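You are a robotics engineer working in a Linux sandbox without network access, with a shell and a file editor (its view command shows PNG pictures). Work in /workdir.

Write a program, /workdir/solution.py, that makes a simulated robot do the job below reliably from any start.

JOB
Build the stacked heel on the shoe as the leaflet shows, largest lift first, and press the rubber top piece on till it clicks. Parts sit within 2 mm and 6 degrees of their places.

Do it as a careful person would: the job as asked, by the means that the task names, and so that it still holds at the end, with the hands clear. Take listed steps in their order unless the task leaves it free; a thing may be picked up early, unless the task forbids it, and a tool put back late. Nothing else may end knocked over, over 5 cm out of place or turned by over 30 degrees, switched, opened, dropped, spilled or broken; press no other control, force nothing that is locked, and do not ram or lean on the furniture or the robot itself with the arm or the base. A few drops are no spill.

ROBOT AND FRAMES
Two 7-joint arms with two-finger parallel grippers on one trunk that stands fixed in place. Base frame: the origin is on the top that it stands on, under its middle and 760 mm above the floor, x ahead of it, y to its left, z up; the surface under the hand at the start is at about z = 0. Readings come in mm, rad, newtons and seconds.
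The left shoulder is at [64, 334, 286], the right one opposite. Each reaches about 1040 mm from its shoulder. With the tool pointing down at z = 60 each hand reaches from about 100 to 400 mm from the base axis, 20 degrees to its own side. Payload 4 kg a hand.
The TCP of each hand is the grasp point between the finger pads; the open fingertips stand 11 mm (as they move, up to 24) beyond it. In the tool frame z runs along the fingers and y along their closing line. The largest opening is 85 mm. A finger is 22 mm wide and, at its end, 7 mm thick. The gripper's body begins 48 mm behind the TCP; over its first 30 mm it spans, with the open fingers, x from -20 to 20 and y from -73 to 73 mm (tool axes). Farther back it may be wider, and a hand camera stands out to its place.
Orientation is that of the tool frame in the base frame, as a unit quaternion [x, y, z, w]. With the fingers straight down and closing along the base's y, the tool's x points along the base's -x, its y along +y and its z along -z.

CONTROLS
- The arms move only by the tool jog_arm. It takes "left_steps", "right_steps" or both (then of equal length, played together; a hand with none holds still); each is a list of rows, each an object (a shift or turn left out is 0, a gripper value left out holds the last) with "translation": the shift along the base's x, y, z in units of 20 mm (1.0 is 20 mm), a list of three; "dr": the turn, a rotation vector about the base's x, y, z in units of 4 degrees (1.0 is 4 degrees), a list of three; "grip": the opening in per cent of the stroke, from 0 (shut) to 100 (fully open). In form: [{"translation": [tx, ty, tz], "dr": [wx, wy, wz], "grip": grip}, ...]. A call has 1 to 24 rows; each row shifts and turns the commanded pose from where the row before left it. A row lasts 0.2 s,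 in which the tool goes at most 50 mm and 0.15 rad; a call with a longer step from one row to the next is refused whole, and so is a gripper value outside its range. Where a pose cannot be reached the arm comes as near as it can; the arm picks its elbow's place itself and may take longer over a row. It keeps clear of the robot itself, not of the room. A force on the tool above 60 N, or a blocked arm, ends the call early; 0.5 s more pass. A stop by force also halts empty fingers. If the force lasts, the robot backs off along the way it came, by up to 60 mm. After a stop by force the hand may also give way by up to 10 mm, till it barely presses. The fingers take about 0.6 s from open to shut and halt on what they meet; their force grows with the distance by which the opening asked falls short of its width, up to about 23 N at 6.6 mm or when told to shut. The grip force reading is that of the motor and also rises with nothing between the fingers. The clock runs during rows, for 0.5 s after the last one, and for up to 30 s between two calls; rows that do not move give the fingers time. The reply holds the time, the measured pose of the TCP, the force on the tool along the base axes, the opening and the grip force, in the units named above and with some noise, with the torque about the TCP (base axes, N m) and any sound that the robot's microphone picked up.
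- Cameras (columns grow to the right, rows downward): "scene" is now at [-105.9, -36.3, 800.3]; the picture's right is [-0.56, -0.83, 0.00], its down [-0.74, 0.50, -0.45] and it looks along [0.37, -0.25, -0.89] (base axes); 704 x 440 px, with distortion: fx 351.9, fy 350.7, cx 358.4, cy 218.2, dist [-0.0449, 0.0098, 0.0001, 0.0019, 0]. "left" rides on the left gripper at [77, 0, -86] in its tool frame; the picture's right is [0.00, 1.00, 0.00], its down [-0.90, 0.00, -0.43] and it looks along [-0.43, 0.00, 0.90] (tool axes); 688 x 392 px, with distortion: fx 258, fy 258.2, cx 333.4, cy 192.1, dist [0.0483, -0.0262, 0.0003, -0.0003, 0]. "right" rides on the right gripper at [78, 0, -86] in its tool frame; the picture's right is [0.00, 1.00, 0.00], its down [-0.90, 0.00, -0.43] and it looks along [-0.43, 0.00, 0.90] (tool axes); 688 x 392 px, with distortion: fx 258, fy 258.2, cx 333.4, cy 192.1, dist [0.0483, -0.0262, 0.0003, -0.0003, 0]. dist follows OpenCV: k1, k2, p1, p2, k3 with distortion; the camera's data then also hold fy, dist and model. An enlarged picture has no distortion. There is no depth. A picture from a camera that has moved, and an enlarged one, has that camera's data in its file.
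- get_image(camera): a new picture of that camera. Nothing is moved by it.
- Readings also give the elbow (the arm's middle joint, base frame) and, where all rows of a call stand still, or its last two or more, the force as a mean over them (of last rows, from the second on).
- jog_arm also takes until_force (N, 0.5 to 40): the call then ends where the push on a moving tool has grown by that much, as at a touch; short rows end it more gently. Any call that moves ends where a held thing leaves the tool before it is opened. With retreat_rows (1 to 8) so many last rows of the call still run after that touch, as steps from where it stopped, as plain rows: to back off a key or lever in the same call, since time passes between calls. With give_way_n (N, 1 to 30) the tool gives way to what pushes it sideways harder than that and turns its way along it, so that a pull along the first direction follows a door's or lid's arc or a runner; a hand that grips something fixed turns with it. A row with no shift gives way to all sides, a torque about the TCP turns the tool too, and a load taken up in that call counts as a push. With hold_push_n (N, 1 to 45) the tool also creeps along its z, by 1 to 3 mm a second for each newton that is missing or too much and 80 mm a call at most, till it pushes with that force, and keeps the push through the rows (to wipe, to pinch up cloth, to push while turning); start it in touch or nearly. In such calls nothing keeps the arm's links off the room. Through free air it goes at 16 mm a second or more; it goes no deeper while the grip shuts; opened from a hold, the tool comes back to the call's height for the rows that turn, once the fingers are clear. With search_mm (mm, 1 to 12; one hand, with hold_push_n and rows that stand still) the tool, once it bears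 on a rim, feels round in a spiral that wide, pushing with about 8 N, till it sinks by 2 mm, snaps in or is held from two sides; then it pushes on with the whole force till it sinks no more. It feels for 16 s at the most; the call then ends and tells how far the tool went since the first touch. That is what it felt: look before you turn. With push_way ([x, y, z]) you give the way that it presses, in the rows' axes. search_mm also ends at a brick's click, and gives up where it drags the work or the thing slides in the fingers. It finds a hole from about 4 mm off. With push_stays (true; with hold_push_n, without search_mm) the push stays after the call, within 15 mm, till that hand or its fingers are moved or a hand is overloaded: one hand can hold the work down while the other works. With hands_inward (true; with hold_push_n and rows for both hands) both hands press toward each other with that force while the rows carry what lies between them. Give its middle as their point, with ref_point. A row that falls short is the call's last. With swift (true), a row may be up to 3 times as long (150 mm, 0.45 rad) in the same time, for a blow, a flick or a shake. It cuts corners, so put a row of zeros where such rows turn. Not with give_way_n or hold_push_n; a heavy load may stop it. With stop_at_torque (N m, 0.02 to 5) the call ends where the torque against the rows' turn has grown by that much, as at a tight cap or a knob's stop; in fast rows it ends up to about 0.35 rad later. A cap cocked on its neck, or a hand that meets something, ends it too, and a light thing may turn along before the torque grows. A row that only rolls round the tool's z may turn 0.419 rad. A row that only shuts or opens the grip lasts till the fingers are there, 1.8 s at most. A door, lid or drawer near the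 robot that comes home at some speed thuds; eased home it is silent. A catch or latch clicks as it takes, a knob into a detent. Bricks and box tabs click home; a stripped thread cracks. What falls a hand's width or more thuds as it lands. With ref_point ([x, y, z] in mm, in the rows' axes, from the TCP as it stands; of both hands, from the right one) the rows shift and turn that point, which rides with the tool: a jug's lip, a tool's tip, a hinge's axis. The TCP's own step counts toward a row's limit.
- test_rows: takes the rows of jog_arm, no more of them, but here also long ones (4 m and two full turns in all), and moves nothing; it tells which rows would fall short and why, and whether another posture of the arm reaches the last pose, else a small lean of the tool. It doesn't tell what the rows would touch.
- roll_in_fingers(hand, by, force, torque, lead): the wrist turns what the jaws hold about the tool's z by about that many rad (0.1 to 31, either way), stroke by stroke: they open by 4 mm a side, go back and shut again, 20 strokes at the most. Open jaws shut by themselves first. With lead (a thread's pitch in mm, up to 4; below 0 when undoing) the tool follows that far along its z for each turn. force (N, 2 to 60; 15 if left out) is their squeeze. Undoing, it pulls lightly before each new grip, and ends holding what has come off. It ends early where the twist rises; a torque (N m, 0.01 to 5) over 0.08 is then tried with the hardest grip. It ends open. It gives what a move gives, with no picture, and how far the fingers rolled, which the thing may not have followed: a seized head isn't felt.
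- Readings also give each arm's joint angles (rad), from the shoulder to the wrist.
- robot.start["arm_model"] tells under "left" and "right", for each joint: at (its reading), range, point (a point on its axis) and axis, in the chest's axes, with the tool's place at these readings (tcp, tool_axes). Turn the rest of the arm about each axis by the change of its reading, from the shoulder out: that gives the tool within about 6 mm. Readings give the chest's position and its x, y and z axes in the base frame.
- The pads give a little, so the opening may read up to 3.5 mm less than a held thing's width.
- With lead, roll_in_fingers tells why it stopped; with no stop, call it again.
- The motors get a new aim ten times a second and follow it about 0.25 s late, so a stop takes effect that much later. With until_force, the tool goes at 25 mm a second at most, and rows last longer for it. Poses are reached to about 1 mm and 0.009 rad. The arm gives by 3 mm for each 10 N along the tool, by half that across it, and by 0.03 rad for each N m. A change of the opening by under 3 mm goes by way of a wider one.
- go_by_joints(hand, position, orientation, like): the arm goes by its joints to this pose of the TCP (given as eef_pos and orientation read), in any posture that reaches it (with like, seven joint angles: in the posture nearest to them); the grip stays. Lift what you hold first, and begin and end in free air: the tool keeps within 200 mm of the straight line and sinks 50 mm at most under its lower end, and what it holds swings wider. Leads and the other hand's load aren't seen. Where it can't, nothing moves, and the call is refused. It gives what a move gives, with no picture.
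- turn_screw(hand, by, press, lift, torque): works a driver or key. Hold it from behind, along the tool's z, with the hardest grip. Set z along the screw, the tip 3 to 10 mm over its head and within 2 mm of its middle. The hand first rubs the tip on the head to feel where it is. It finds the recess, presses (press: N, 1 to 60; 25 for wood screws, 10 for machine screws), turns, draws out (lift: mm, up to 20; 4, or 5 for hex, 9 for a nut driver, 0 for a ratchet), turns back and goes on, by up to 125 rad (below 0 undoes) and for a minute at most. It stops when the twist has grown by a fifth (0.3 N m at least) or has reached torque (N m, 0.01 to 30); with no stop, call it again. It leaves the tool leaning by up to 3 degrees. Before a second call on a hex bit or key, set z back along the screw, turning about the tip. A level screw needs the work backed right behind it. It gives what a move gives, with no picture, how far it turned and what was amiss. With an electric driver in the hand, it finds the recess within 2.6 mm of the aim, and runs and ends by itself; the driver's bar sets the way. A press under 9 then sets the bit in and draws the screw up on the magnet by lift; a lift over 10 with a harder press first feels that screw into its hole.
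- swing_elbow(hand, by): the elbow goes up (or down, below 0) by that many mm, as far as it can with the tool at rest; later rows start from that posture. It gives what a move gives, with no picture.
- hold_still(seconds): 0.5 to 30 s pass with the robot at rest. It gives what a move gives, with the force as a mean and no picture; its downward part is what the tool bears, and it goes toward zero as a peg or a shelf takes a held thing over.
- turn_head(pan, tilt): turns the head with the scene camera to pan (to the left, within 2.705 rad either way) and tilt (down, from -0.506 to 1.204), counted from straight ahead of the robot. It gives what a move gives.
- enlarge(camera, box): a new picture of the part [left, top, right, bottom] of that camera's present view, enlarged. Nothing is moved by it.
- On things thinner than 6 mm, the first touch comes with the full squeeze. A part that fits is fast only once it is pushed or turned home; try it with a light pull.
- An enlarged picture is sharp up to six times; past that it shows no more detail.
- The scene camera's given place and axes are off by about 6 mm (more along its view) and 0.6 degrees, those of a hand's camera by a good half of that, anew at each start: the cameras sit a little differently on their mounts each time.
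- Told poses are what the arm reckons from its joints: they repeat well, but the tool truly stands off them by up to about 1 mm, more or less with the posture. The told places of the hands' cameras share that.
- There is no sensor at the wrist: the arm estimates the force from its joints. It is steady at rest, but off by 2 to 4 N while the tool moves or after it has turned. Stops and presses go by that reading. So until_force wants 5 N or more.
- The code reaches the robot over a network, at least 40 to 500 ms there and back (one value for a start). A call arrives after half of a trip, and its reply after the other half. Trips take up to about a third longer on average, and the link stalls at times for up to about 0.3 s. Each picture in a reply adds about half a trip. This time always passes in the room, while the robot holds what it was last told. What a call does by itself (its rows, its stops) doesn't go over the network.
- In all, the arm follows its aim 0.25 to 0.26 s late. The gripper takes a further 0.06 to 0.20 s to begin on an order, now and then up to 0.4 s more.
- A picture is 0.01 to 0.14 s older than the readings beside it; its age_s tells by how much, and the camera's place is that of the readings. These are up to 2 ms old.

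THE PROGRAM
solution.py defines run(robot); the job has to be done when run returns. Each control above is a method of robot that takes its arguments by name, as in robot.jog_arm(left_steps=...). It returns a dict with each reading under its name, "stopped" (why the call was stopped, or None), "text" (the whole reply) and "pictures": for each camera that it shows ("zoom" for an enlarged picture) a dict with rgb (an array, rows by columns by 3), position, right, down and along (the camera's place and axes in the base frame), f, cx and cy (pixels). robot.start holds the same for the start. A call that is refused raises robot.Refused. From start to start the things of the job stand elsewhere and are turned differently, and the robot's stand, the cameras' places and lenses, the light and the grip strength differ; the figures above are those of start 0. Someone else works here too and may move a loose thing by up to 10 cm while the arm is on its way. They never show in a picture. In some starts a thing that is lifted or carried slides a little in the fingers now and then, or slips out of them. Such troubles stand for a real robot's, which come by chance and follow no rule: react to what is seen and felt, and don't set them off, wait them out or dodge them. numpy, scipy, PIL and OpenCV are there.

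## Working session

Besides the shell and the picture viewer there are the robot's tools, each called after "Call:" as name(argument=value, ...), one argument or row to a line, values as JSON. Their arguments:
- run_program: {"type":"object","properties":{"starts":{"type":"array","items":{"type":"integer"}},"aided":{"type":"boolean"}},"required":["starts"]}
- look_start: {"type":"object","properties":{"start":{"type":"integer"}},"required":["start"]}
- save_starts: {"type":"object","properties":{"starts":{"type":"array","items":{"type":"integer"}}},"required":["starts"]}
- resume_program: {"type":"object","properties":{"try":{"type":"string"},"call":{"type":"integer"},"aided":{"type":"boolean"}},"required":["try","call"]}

Start 0 reads:
time_s: 0.0
left_eef_pos: [451.2, -87.8, 307.5]
left_orientation: [0.0, 1.0, 0.0, 0.0]
left_contact_force: [0.0, 0.0, 0.0]
left_ft_torque: [0.0, 0.0, 0.0]
left_width: 85.2
left_grip_force: 0.0
left_joint angles: [0.757, 0.667, -0.136, 0.909, 0.084, 1.571, 2.278]
left_elbow: [252.0, 156.0, 617.2]
right_eef_pos: [64.6, -802.0, 303.9]
right_orientation: [0.0, 1.0, 0.0, 0.0]
right_contact_force: [0.0, 0.0, 0.0]
right_ft_torque: [0.0, 0.0, 0.0]
right_width: 85.2
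right_grip_force: 0.1
right_joint angles: [-1.255, 0.414, 0.478, 1.379, -0.19, 1.393, -1.41]
right_elbow: [107.8, -495.0, 669.9]
chest position: [0.2, -0.1, 285.7]
chest axes: [[1.0, -0.0002, 0.0], [0.0002, 1.0, 0.0], [0.0, 0.0, 1.0]]
head pan, tilt: [-0.592, 1.107]
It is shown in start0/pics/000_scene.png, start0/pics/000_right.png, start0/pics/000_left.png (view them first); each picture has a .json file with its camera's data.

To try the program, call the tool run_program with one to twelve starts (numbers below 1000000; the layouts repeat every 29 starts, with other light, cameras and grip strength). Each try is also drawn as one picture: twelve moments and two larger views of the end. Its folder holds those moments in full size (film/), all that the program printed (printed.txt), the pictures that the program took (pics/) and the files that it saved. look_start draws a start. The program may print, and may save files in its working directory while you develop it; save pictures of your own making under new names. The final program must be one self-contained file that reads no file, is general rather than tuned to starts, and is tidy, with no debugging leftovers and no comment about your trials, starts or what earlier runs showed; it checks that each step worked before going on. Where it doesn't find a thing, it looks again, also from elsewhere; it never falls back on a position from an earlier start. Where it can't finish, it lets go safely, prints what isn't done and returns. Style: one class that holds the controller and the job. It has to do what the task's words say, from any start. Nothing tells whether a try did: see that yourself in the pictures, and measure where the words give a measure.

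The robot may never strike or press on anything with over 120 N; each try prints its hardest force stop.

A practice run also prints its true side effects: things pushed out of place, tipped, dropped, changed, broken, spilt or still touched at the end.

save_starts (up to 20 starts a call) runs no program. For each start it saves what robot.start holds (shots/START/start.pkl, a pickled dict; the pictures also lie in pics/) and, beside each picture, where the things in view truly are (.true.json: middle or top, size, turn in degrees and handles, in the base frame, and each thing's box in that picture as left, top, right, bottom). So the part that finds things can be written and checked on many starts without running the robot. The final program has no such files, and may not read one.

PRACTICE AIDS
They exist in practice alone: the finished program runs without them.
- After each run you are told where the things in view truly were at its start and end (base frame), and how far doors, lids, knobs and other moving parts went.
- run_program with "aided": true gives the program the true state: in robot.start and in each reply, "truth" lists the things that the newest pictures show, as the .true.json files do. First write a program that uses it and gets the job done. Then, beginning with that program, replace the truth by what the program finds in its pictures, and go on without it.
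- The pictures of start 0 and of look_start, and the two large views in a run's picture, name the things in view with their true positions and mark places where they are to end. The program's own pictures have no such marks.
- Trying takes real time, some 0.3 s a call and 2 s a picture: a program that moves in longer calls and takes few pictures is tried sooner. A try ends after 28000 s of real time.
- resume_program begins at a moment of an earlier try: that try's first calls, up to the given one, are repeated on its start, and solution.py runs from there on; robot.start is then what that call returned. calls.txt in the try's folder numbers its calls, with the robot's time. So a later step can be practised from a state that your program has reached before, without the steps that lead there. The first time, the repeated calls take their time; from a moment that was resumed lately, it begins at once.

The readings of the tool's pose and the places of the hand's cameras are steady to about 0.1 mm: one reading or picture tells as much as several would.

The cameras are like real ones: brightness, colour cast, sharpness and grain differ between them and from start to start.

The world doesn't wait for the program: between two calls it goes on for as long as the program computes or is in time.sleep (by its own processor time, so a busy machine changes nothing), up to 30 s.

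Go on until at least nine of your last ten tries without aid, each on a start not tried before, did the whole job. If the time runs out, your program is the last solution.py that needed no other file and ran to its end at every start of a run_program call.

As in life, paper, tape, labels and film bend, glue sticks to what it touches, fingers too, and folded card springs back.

```bash
cd /workdir; ls -laR . | head -50; cat start0/pics/*.json
```

```text
.:
total 16
drwxr-xr-x  4 agent agent 4096 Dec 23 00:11 .
drwxr-xr-x 22 root  root  4096 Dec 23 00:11 ..
drwxr-xr-x  2 agent agent 4096 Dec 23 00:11 pics
drwxr-xr-x  3 agent agent 4096 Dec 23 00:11 start0

./pics:
total 8
drwxr-xr-x 2 agent agent 4096 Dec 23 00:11 .
drwxr-xr-x 4 agent agent 4096 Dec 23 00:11 ..

./start0:
total 12
drwxr-xr-x 3 agent agent 4096 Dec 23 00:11 .
drwxr-xr-x 4 agent agent 4096 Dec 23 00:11 ..
drwxr-xr-x 2 agent agent 4096 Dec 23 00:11 pics

./start0/pics:
total 972
drwxr-xr-x 2 agent agent   4096 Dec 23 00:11 .
drwxr-xr-x 3 agent agent   4096 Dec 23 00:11 ..
-rw-r--r-- 1 agent agent    270 Jan  1  1970 000_left.json
-rw-r--r-- 1 agent agent 337332 Jan  1  1970 000_left.png
-rw-r--r-- 1 agent agent    273 Jan  1  1970 000_right.json
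-rw-r--r-- 1 agent agent 271244 Jan  1  1970 000_right.png
-rw-r--r-- 1 agent agent    273 Jan  1  1970 000_scene.json
-rw-r--r-- 1 agent agent 359247 Jan  1  1970 000_scene.png
{"position": [373.6, -88.3, 393.1], "right": [0.001, 1.0, 0.0006], "down": [0.9035, -0.0011, 0.4284], "along": [0.4284, 0.0001, -0.9035], "f": 258.0, "cx": 333.4, "cy": 192.1, "fy": 258.2, "dist": [0.0483, -0.0262, 0.0003, -0.0003, 0], "model": "radial", "age_s": 0.131}{"position": [-12.6, -801.3, 390.0], "right": [0.001, 1.0, -0.0004], "down": [0.9032, -0.0007, 0.4293], "along": [0.4293, -0.0009, -0.9032], "f": 258.0, "cx": 333.4, "cy": 192.1, "fy": 258.2, "dist": [0.0483, -0.0262, 0.0003, -0.0003, 0], "model": "radial", "age_s": 0.119}{"position": [-105.9, -36.3, 800.3], "right": [-0.5578, -0.83, 0.0], "down": [-0.7423, 0.4989, -0.4474], "along": [0.3713, -0.2496, -0.8943], "f": 351.9, "cx": 358.4, "cy": 218.2, "fy": 350.7, "dist": [-0.0449, 0.0098, 0.0001, 0.0019, 0], "model": "radial", "age_s": 0.137}
```

View /workdir/start0/pics/000_scene.png

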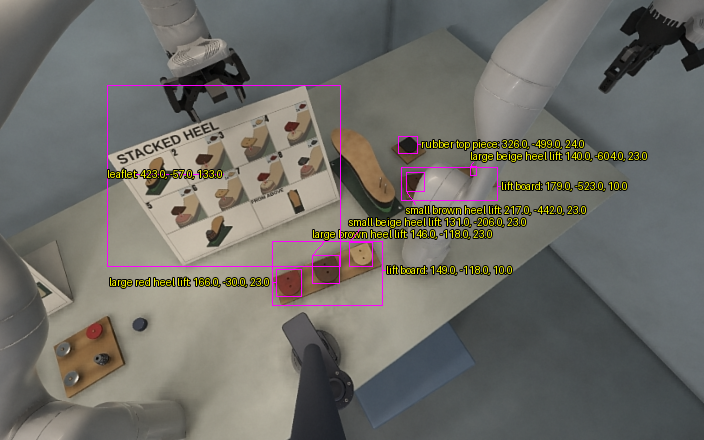

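View /workdir/start0/pics/000_right.png

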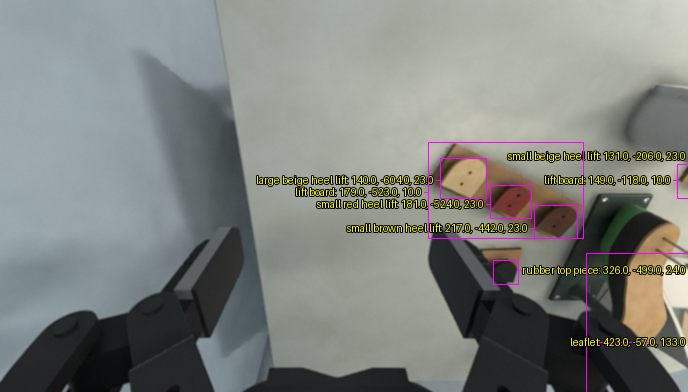

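View /workdir/start0/pics/000_left.png

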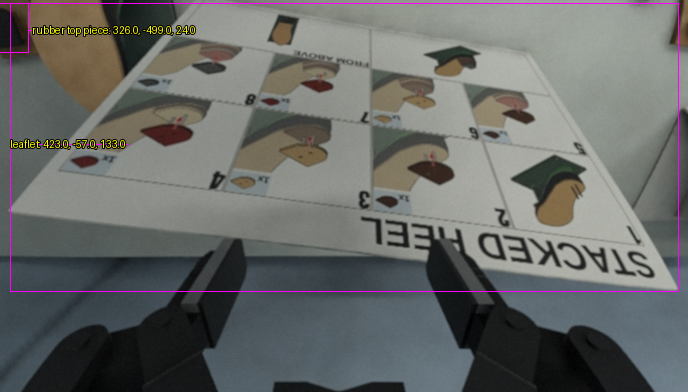

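Call:
save_starts(
  starts=[0,1,2,3,4,5,6,7,8,9,10,11,12,13,14,15,16,17,18,19],
)

```text
shots/0: start.pkl, pics/000_scene.true.json, pics/000_right.true.json, pics/000_left.true.json
shots/1: start.pkl, pics/000_scene.true.json, pics/000_right.true.json, pics/000_left.true.json
shots/2: start.pkl, pics/000_scene.true.json, pics/000_right.true.json, pics/000_left.true.json
shots/3: start.pkl, pics/000_scene.true.json, pics/000_right.true.json, pics/000_left.true.json
shots/4: start.pkl, pics/000_scene.true.json, pics/000_right.true.json, pics/000_left.true.json
shots/5: start.pkl, pics/000_scene.true.json, pics/000_right.true.json, pics/000_left.true.json
shots/6: start.pkl, pics/000_scene.true.json, pics/000_right.true.json, pics/000_left.true.json
shots/7: start.pkl, pics/000_scene.true.json, pics/000_right.true.json, pics/000_left.true.json
shots/8: start.pkl, pics/000_scene.true.json, pics/000_right.true.json, pics/000_left.true.json
shots/9: start.pkl, pics/000_scene.true.json, pics/000_right.true.json, pics/000_left.true.json
shots/10: start.pkl, pics/000_scene.true.json, pics/000_right.true.json, pics/000_left.true.json
shots/11: start.pkl, pics/000_scene.true.json, pics/000_right.true.json, pics/000_left.true.json
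shots/12: start.pkl, pics/000_scene.true.json, pics/000_right.true.json, pics/000_left.true.json
shots/13: start.pkl, pics/000_scene.true.json, pics/000_right.true.json, pics/000_left.true.json
shots/14: start.pkl, pics/000_scene.true.json, pics/000_right.true.json, pics/000_left.true.json
shots/15: start.pkl, pics/000_scene.true.json, pics/000_right.true.json, pics/000_left.true.json
shots/16: start.pkl, pics/000_scene.true.json, pics/000_right.true.json, pics/000_left.true.json
shots/17: start.pkl, pics/000_scene.true.json, pics/000_right.true.json, pics/000_left.true.json
shots/18: start.pkl, pics/000_scene.true.json, pics/000_right.true.json, pics/000_left.true.json
shots/19: start.pkl, pics/000_scene.true.json, pics/000_right.true.json, pics/000_left.true.json
```

```bash
cd /workdir; ls -R shots | head -40; ls pics | head; nproc; python3 -c "import cv2,scipy,numpy;print(cv2.__version__,scipy.__version__,numpy.__version__)"
```

```text
shots:
0
1
10
11
12
13
14
15
16
17
18
19
2
3
4
5
6
7
8
9

shots/0:
pics
start.pkl

shots/0/pics:
000_left.json
000_left.png
000_left.true.json
000_right.json
000_right.png
000_right.true.json
000_scene.json
000_scene.png
000_scene.true.json

shots/1:
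pics
start.pkl
2
4.12.0 1.16.1 2.3.5
```

Call:
save_starts(
  starts=[20,21,22,23,24,25,26,27,28,29,30,31],
)

```text
shots/20: start.pkl, pics/000_scene.true.json, pics/000_right.true.json, pics/000_left.true.json
shots/21: start.pkl, pics/000_scene.true.json, pics/000_right.true.json, pics/000_left.true.json
shots/22: start.pkl, pics/000_scene.true.json, pics/000_right.true.json, pics/000_left.true.json
shots/23: start.pkl, pics/000_scene.true.json, pics/000_right.true.json, pics/000_left.true.json
shots/24: start.pkl, pics/000_scene.true.json, pics/000_right.true.json, pics/000_left.true.json
shots/25: start.pkl, pics/000_scene.true.json, pics/000_right.true.json, pics/000_left.true.json
shots/26: start.pkl, pics/000_scene.true.json, pics/000_right.true.json, pics/000_left.true.json
shots/27: start.pkl, pics/000_scene.true.json, pics/000_right.true.json, pics/000_left.true.json
shots/28: start.pkl, pics/000_scene.true.json, pics/000_right.true.json, pics/000_left.true.json
shots/29: start.pkl, pics/000_scene.true.json, pics/000_right.true.json, pics/000_left.true.json
shots/30: start.pkl, pics/000_scene.true.json, pics/000_right.true.json, pics/000_left.true.json
shots/31: start.pkl, pics/000_scene.true.json, pics/000_right.true.json, pics/000_left.true.json
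```

```bash
cd /workdir; cat shots/0/pics/000_scene.true.json; echo; cat shots/1/pics/000_scene.true.json; python3 -c "
import pickle
d=pickle.load(open('shots/0/start.pkl','rb'))
for k,v in d.items():
    if k!='pictures': print(k,':',v)
for k,v in d['pictures'].items(): print(k,{a:(b if a!='rgb' else b.shape) for a,b in v.items()})
"
```

```text
{"time_s": 0.0, "things": [{"name": "large brown heel lift", "centre": [146.0, -118.0, 23.0], "size": [57.0, 58.0, 6.0], "yaw": -102.0, "tilt": 0, "foot_top_z": [20.0, 26.0], "box": [312, 255, 339, 283]}, {"name": "large beige heel lift", "centre": [140.0, -604.0, 23.0], "size": [54.0, 55.0, 6.0], "yaw": -115.0, "tilt": 0, "foot_top_z": [20.0, 26.0], "box": [470, 166, 476, 175]}, {"name": "large red heel lift", "centre": [166.0, -30.0, 23.0], "size": [52.0, 54.0, 6.0], "yaw": -102.0, "tilt": 0, "foot_top_z": [20.0, 26.0], "box": [276, 269, 301, 296]}, {"name": "small brown heel lift", "centre": [217.0, -442.0, 23.0], "size": [49.0, 52.0, 6.0], "yaw": -115.0, "tilt": 0, "foot_top_z": [20.0, 26.0], "box": [406, 172, 424, 191]}, {"name": "small beige heel lift", "centre": [131.0, -206.0, 23.0], "size": [47.0, 50.0, 6.0], "yaw": -102.0, "tilt": 0, "foot_top_z": [20.0, 26.0], "box": [349, 242, 372, 266]}, {"name": "small red heel lift", "centre": [181.0, -524.0, 23.0], "size": [44.0, 48.0, 6.0], "yaw": -115.0, "tilt": 0, "foot_top_z": [20.0, 26.0]}, {"name": "rubber top piece", "centre": [326.0, -499.0, 24.0], "size": [41.0, 46.0, 7.0], "yaw": -87.0, "tilt": 0, "foot_top_z": [20.0, 27.0], "box": [398, 136, 417, 153]}, {"name": "leaflet", "centre": [423.0, -57.0, 133.0], "size": [420.0, 193.0, 265.0], "yaw": -98.0, "tilt": 0, "foot_top_z": [0.0, 265.0], "box": [107, 85, 340, 266]}, {"name": "lift board", "centre": [179.0, -523.0, 10.0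], "size": [250.0, 70.0, 20.0], "yaw": -115.0, "tilt": 0, "foot_top_z": [0.0, 20.0], "box": [401, 167, 497, 200]}, {"name": "lift board", "centre": [149.0, -118.0, 10.0], "size": [250.0, 70.0, 20.0], "yaw": -102.0, "tilt": 0, "foot_top_z": [0.0, 20.0], "box": [272, 241, 382, 305]}]}
{"time_s": 0.0, "things": [{"name": "large brown heel lift", "centre": [180.0, -151.0, 23.0], "size": [57.0, 58.0, 6.0], "yaw": -93.0, "tilt": 0, "foot_top_z": [20.0, 26.0], "box": [308, 243, 333, 267]}, {"name": "large beige heel lift", "centre": [111.0, -628.0, 23.0], "size": [54.0, 55.0, 6.0], "yaw": -90.0, "tilt": 0, "foot_top_z": [20.0, 26.0], "box": [458, 181, 469, 195]}, {"name": "large red heel lift", "centre": [187.0, -61.0, 23.0], "size": [52.0, 54.0, 6.0], "yaw": -93.0, "tilt": 0, "foot_top_z": [20.0, 26.0], "box": [281, 261, 304, 284]}, {"name": "small brown heel lift", "centre": [112.0, -448.0, 23.0], "size": [49.0, 52.0, 6.0], "yaw": -90.0, "tilt": 0, "foot_top_z": [20.0, 26.0]}, {"name": "small beige heel lift", "centre": [179.0, -241.0, 23.0], "size": [47.0, 50.0, 6.0], "yaw": -93.0, "tilt": 0, "foot_top_z": [20.0, 26.0], "box": [338, 229, 358, 248]}, {"name": "small red heel lift", "centre": [114.0, -538.0, 23.0], "size": [44.0, 48.0, 6.0], "yaw": -90.0, "tilt": 0, "foot_top_z": [20.0, 26.0]}, {"name": "rubber top piece", "centre": [249.0, -603.0, 24.0], "size": [41.0, 46.0, 7.0], "yaw": -76.0, "tilt": 0, "foot_top_z": [20.0, 27.0], "box": [415, 155, 426, 169]}, {"name": "leaflet", "centre": [453.0, -77.0, 133.0], "size": [420.0, 193.0, 265.0], "yaw": -107.0, "tilt": 0, "foot_top_z": [0.0, 265.0], "box": [128, 113, 328, 256]}, {"name": "lift board", "centre": [112.0, -538.0, 10.0], "size": [250.0, 70.0, 20.0], "yaw": -90.0, "tilt": 0, "foot_top_z": [0.0, 20.0], "box": [451, 187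, 473, 209]}, {"name": "top piece block", "centre": [248.0, -603.0, 10.0], "size": [70.0, 70.0, 20.0], "yaw": -76.0, "tilt": 0, "foot_top_z": [0.0, 20.0], "box": [409, 155, 429, 179]}]}stopped : None
text : time_s: 0.0
left_eef_pos: [451.2, -87.8, 307.5]
left_orientation: [0.0, 1.0, 0.0, 0.0]
left_contact_force: [0.0, 0.0, 0.0]
left_ft_torque: [0.0, 0.0, 0.0]
left_width: 85.2
left_grip_force: 0.0
left_joint angles: [0.757, 0.667, -0.136, 0.909, 0.084, 1.571, 2.278]
left_elbow: [252.0, 156.0, 617.2]
right_eef_pos: [64.6, -802.0, 303.9]
right_orientation: [0.0, 1.0, 0.0, 0.0]
right_contact_force: [0.0, 0.0, 0.0]
right_ft_torque: [0.0, 0.0, 0.0]
right_width: 85.2
right_grip_force: 0.1
right_joint angles: [-1.255, 0.414, 0.478, 1.379, -0.19, 1.393, -1.41]
right_elbow: [107.8, -495.0, 669.9]
chest position: [0.2, -0.1, 285.7]
chest axes: [[1.0, -0.0002, 0.0], [0.0002, 1.0, 0.0], [0.0, 0.0, 1.0]]
head pan, tilt: [-0.592, 1.107]
time_s : 0.0
left_eef_pos : [451.2, -87.8, 307.5]
left_orientation : [0.0, 1.0, 0.0, 0.0]
left_contact_force : [0.0, 0.0, 0.0]
left_ft_torque : [0.0, 0.0, 0.0]
left_width : 85.2
left_grip_force : 0.0
left_joint angles : [0.757, 0.667, -0.136, 0.909, 0.084, 1.571, 2.278]
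left_elbow : [252.0, 156.0, 617.2]
right_eef_pos : [64.6, -802.0, 303.9]
right_orientation : [0.0, 1.0, 0.0, 0.0]
right_contact_force : [0.0, 0.0, 0.0]
right_ft_torque : [0.0, 0.0, 0.0]
right_width : 85.2
right_grip_force : 0.1
right_joint angles : [-1.255, 0.414, 0.478, 1.379, -0.19, 1.393, -1.41]
right_elbow : [107.8, -495.0, 669.9]
chest position : [0.2, -0.1, 285.7]
chest axes : [[1.0, -0.0002, 0.0], [0.0002, 1.0, 0.0], [0.0, 0.0, 1.0]]
head pan, tilt : [-0.592, 1.107]
arm_model : {'left': {'at': [0.75712, 0.66672, -0.13526, 0.90949, 0.08343, 1.56992, 2.27765], 'range': [[-3.05433, 3.05433], [-2.19911, 2.19911], [-3.05433, 3.05433], [0.03491, 2.53073], [-3.05433, 3.05433], [-2.04204, 2.04204], [-3.05433, 3.05433]], 'point': [[60.0, 330.0, -128.3], [63.7, 333.9, 0.0], [162.6, 249.2, 165.4], [252.4, 155.7, 331.2], [382.9, -6.9, 331.6], [451.6, -87.5, 331.4], [451.4, -87.6, 164.0]], 'axis': [[0.0, 0.0, -1.0], [0.6868, 0.7268, 0.0], [0.4495, -0.4247, 0.7859], [0.7576, 0.6474, -0.0834], [0.6496, -0.7603, -0.001], [0.7603, 0.6496, 0.0], [-0.0001, 0.0001, -1.0]], 'slides': [False, False, False, False, False, False, False], 'tcp': [451.4, -87.6, 21.9], 'tool_axes': [[-1.0, -0.0001, 0.0001], [-0.0001, 1.0, 0.0001], [-0.0001, 0.0001, -1.0]]}, 'right': {'at': [-1.25437, 0.41382, 0.47892, 1.37916, -0.19024, 1.3933, -1.4097], 'range': [[-3.05433, 3.05433], [-2.19911, 2.19911], [-3.05433, 3.05433], [0.03491, 2.53073], [-3.05433, 3.05433], [-2.04204, 2.04204], [-3.05433, 3.05433]], 'point': [[60.0, -330.0, -128.3], [54.9, -331.7, 0.0], [75.2, -414.0, 192.7], [107.7, -495.2, 384.1], [81.0, -698.5, 346.3], [64.5, -801.5, 327.6], [64.8, -801.7, 160.2]], 'axis': [[0.0, 0.0, 1.0], [0.9503, 0.3113, 0.0], [-0.1251, 0.3821, -0.9156], [0.9747, -0.1247, -0.1853], [0.1578, 0.9717, 0.1759], [0.987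, -0.1604, 0.0008], [-0.0007, 0.0008, 1.0]], 'slides': [False, False, False, False, False, False, False], 'tcp': [64.9, -801.8, 18.1], 'tool_axes': [[-1.0, 0.0001, -0.0007], [0.0001, 1.0, -0.0008], [0.0007, -0.0008, -1.0]]}}
scene {'position': array([-105.9,  -36.3,  800.3]), 'right': array([-0.5578, -0.83  ,  0.    ]), 'down': array([-0.7423,  0.4989, -0.4474]), 'along': array([ 0.3713, -0.2496, -0.8943]), 'f': 351.9, 'cx': 358.4, 'cy': 218.2, 'fy': 350.7, 'dist': array([-0.0449,  0.0098,  0.0001,  0.0019,  0.    ]), 'model': 'radial', 'age_s': 0.137, 'rgb': (440, 704, 3)}
right {'position': array([ -12.6, -801.3,  390. ]), 'right': array([ 1.e-03,  1.e+00, -4.e-04]), 'down': array([ 9.032e-01, -7.000e-04,  4.293e-01]), 'along': array([ 4.293e-01, -9.000e-04, -9.032e-01]), 'f': 258.0, 'cx': 333.4, 'cy': 192.1, 'fy': 258.2, 'dist': array([ 0.0483, -0.0262,  0.0003, -0.0003,  0.    ]), 'model': 'radial', 'age_s': 0.119, 'rgb': (392, 688, 3)}
left {'position': array([373.6, -88.3, 393.1]), 'right': array([1.e-03, 1.e+00, 6.e-04]), 'down': array([ 0.9035, -0.0011,  0.4284]), 'along': array([ 4.284e-01,  1.000e-04, -9.035e-01]), 'f': 258.0, 'cx': 333.4, 'cy': 192.1, 'fy': 258.2, 'dist': array([ 0.0483, -0.0262,  0.0003, -0.0003,  0.    ]), 'model': 'radial', 'age_s': 0.131, 'rgb': (392, 688, 3)}
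```

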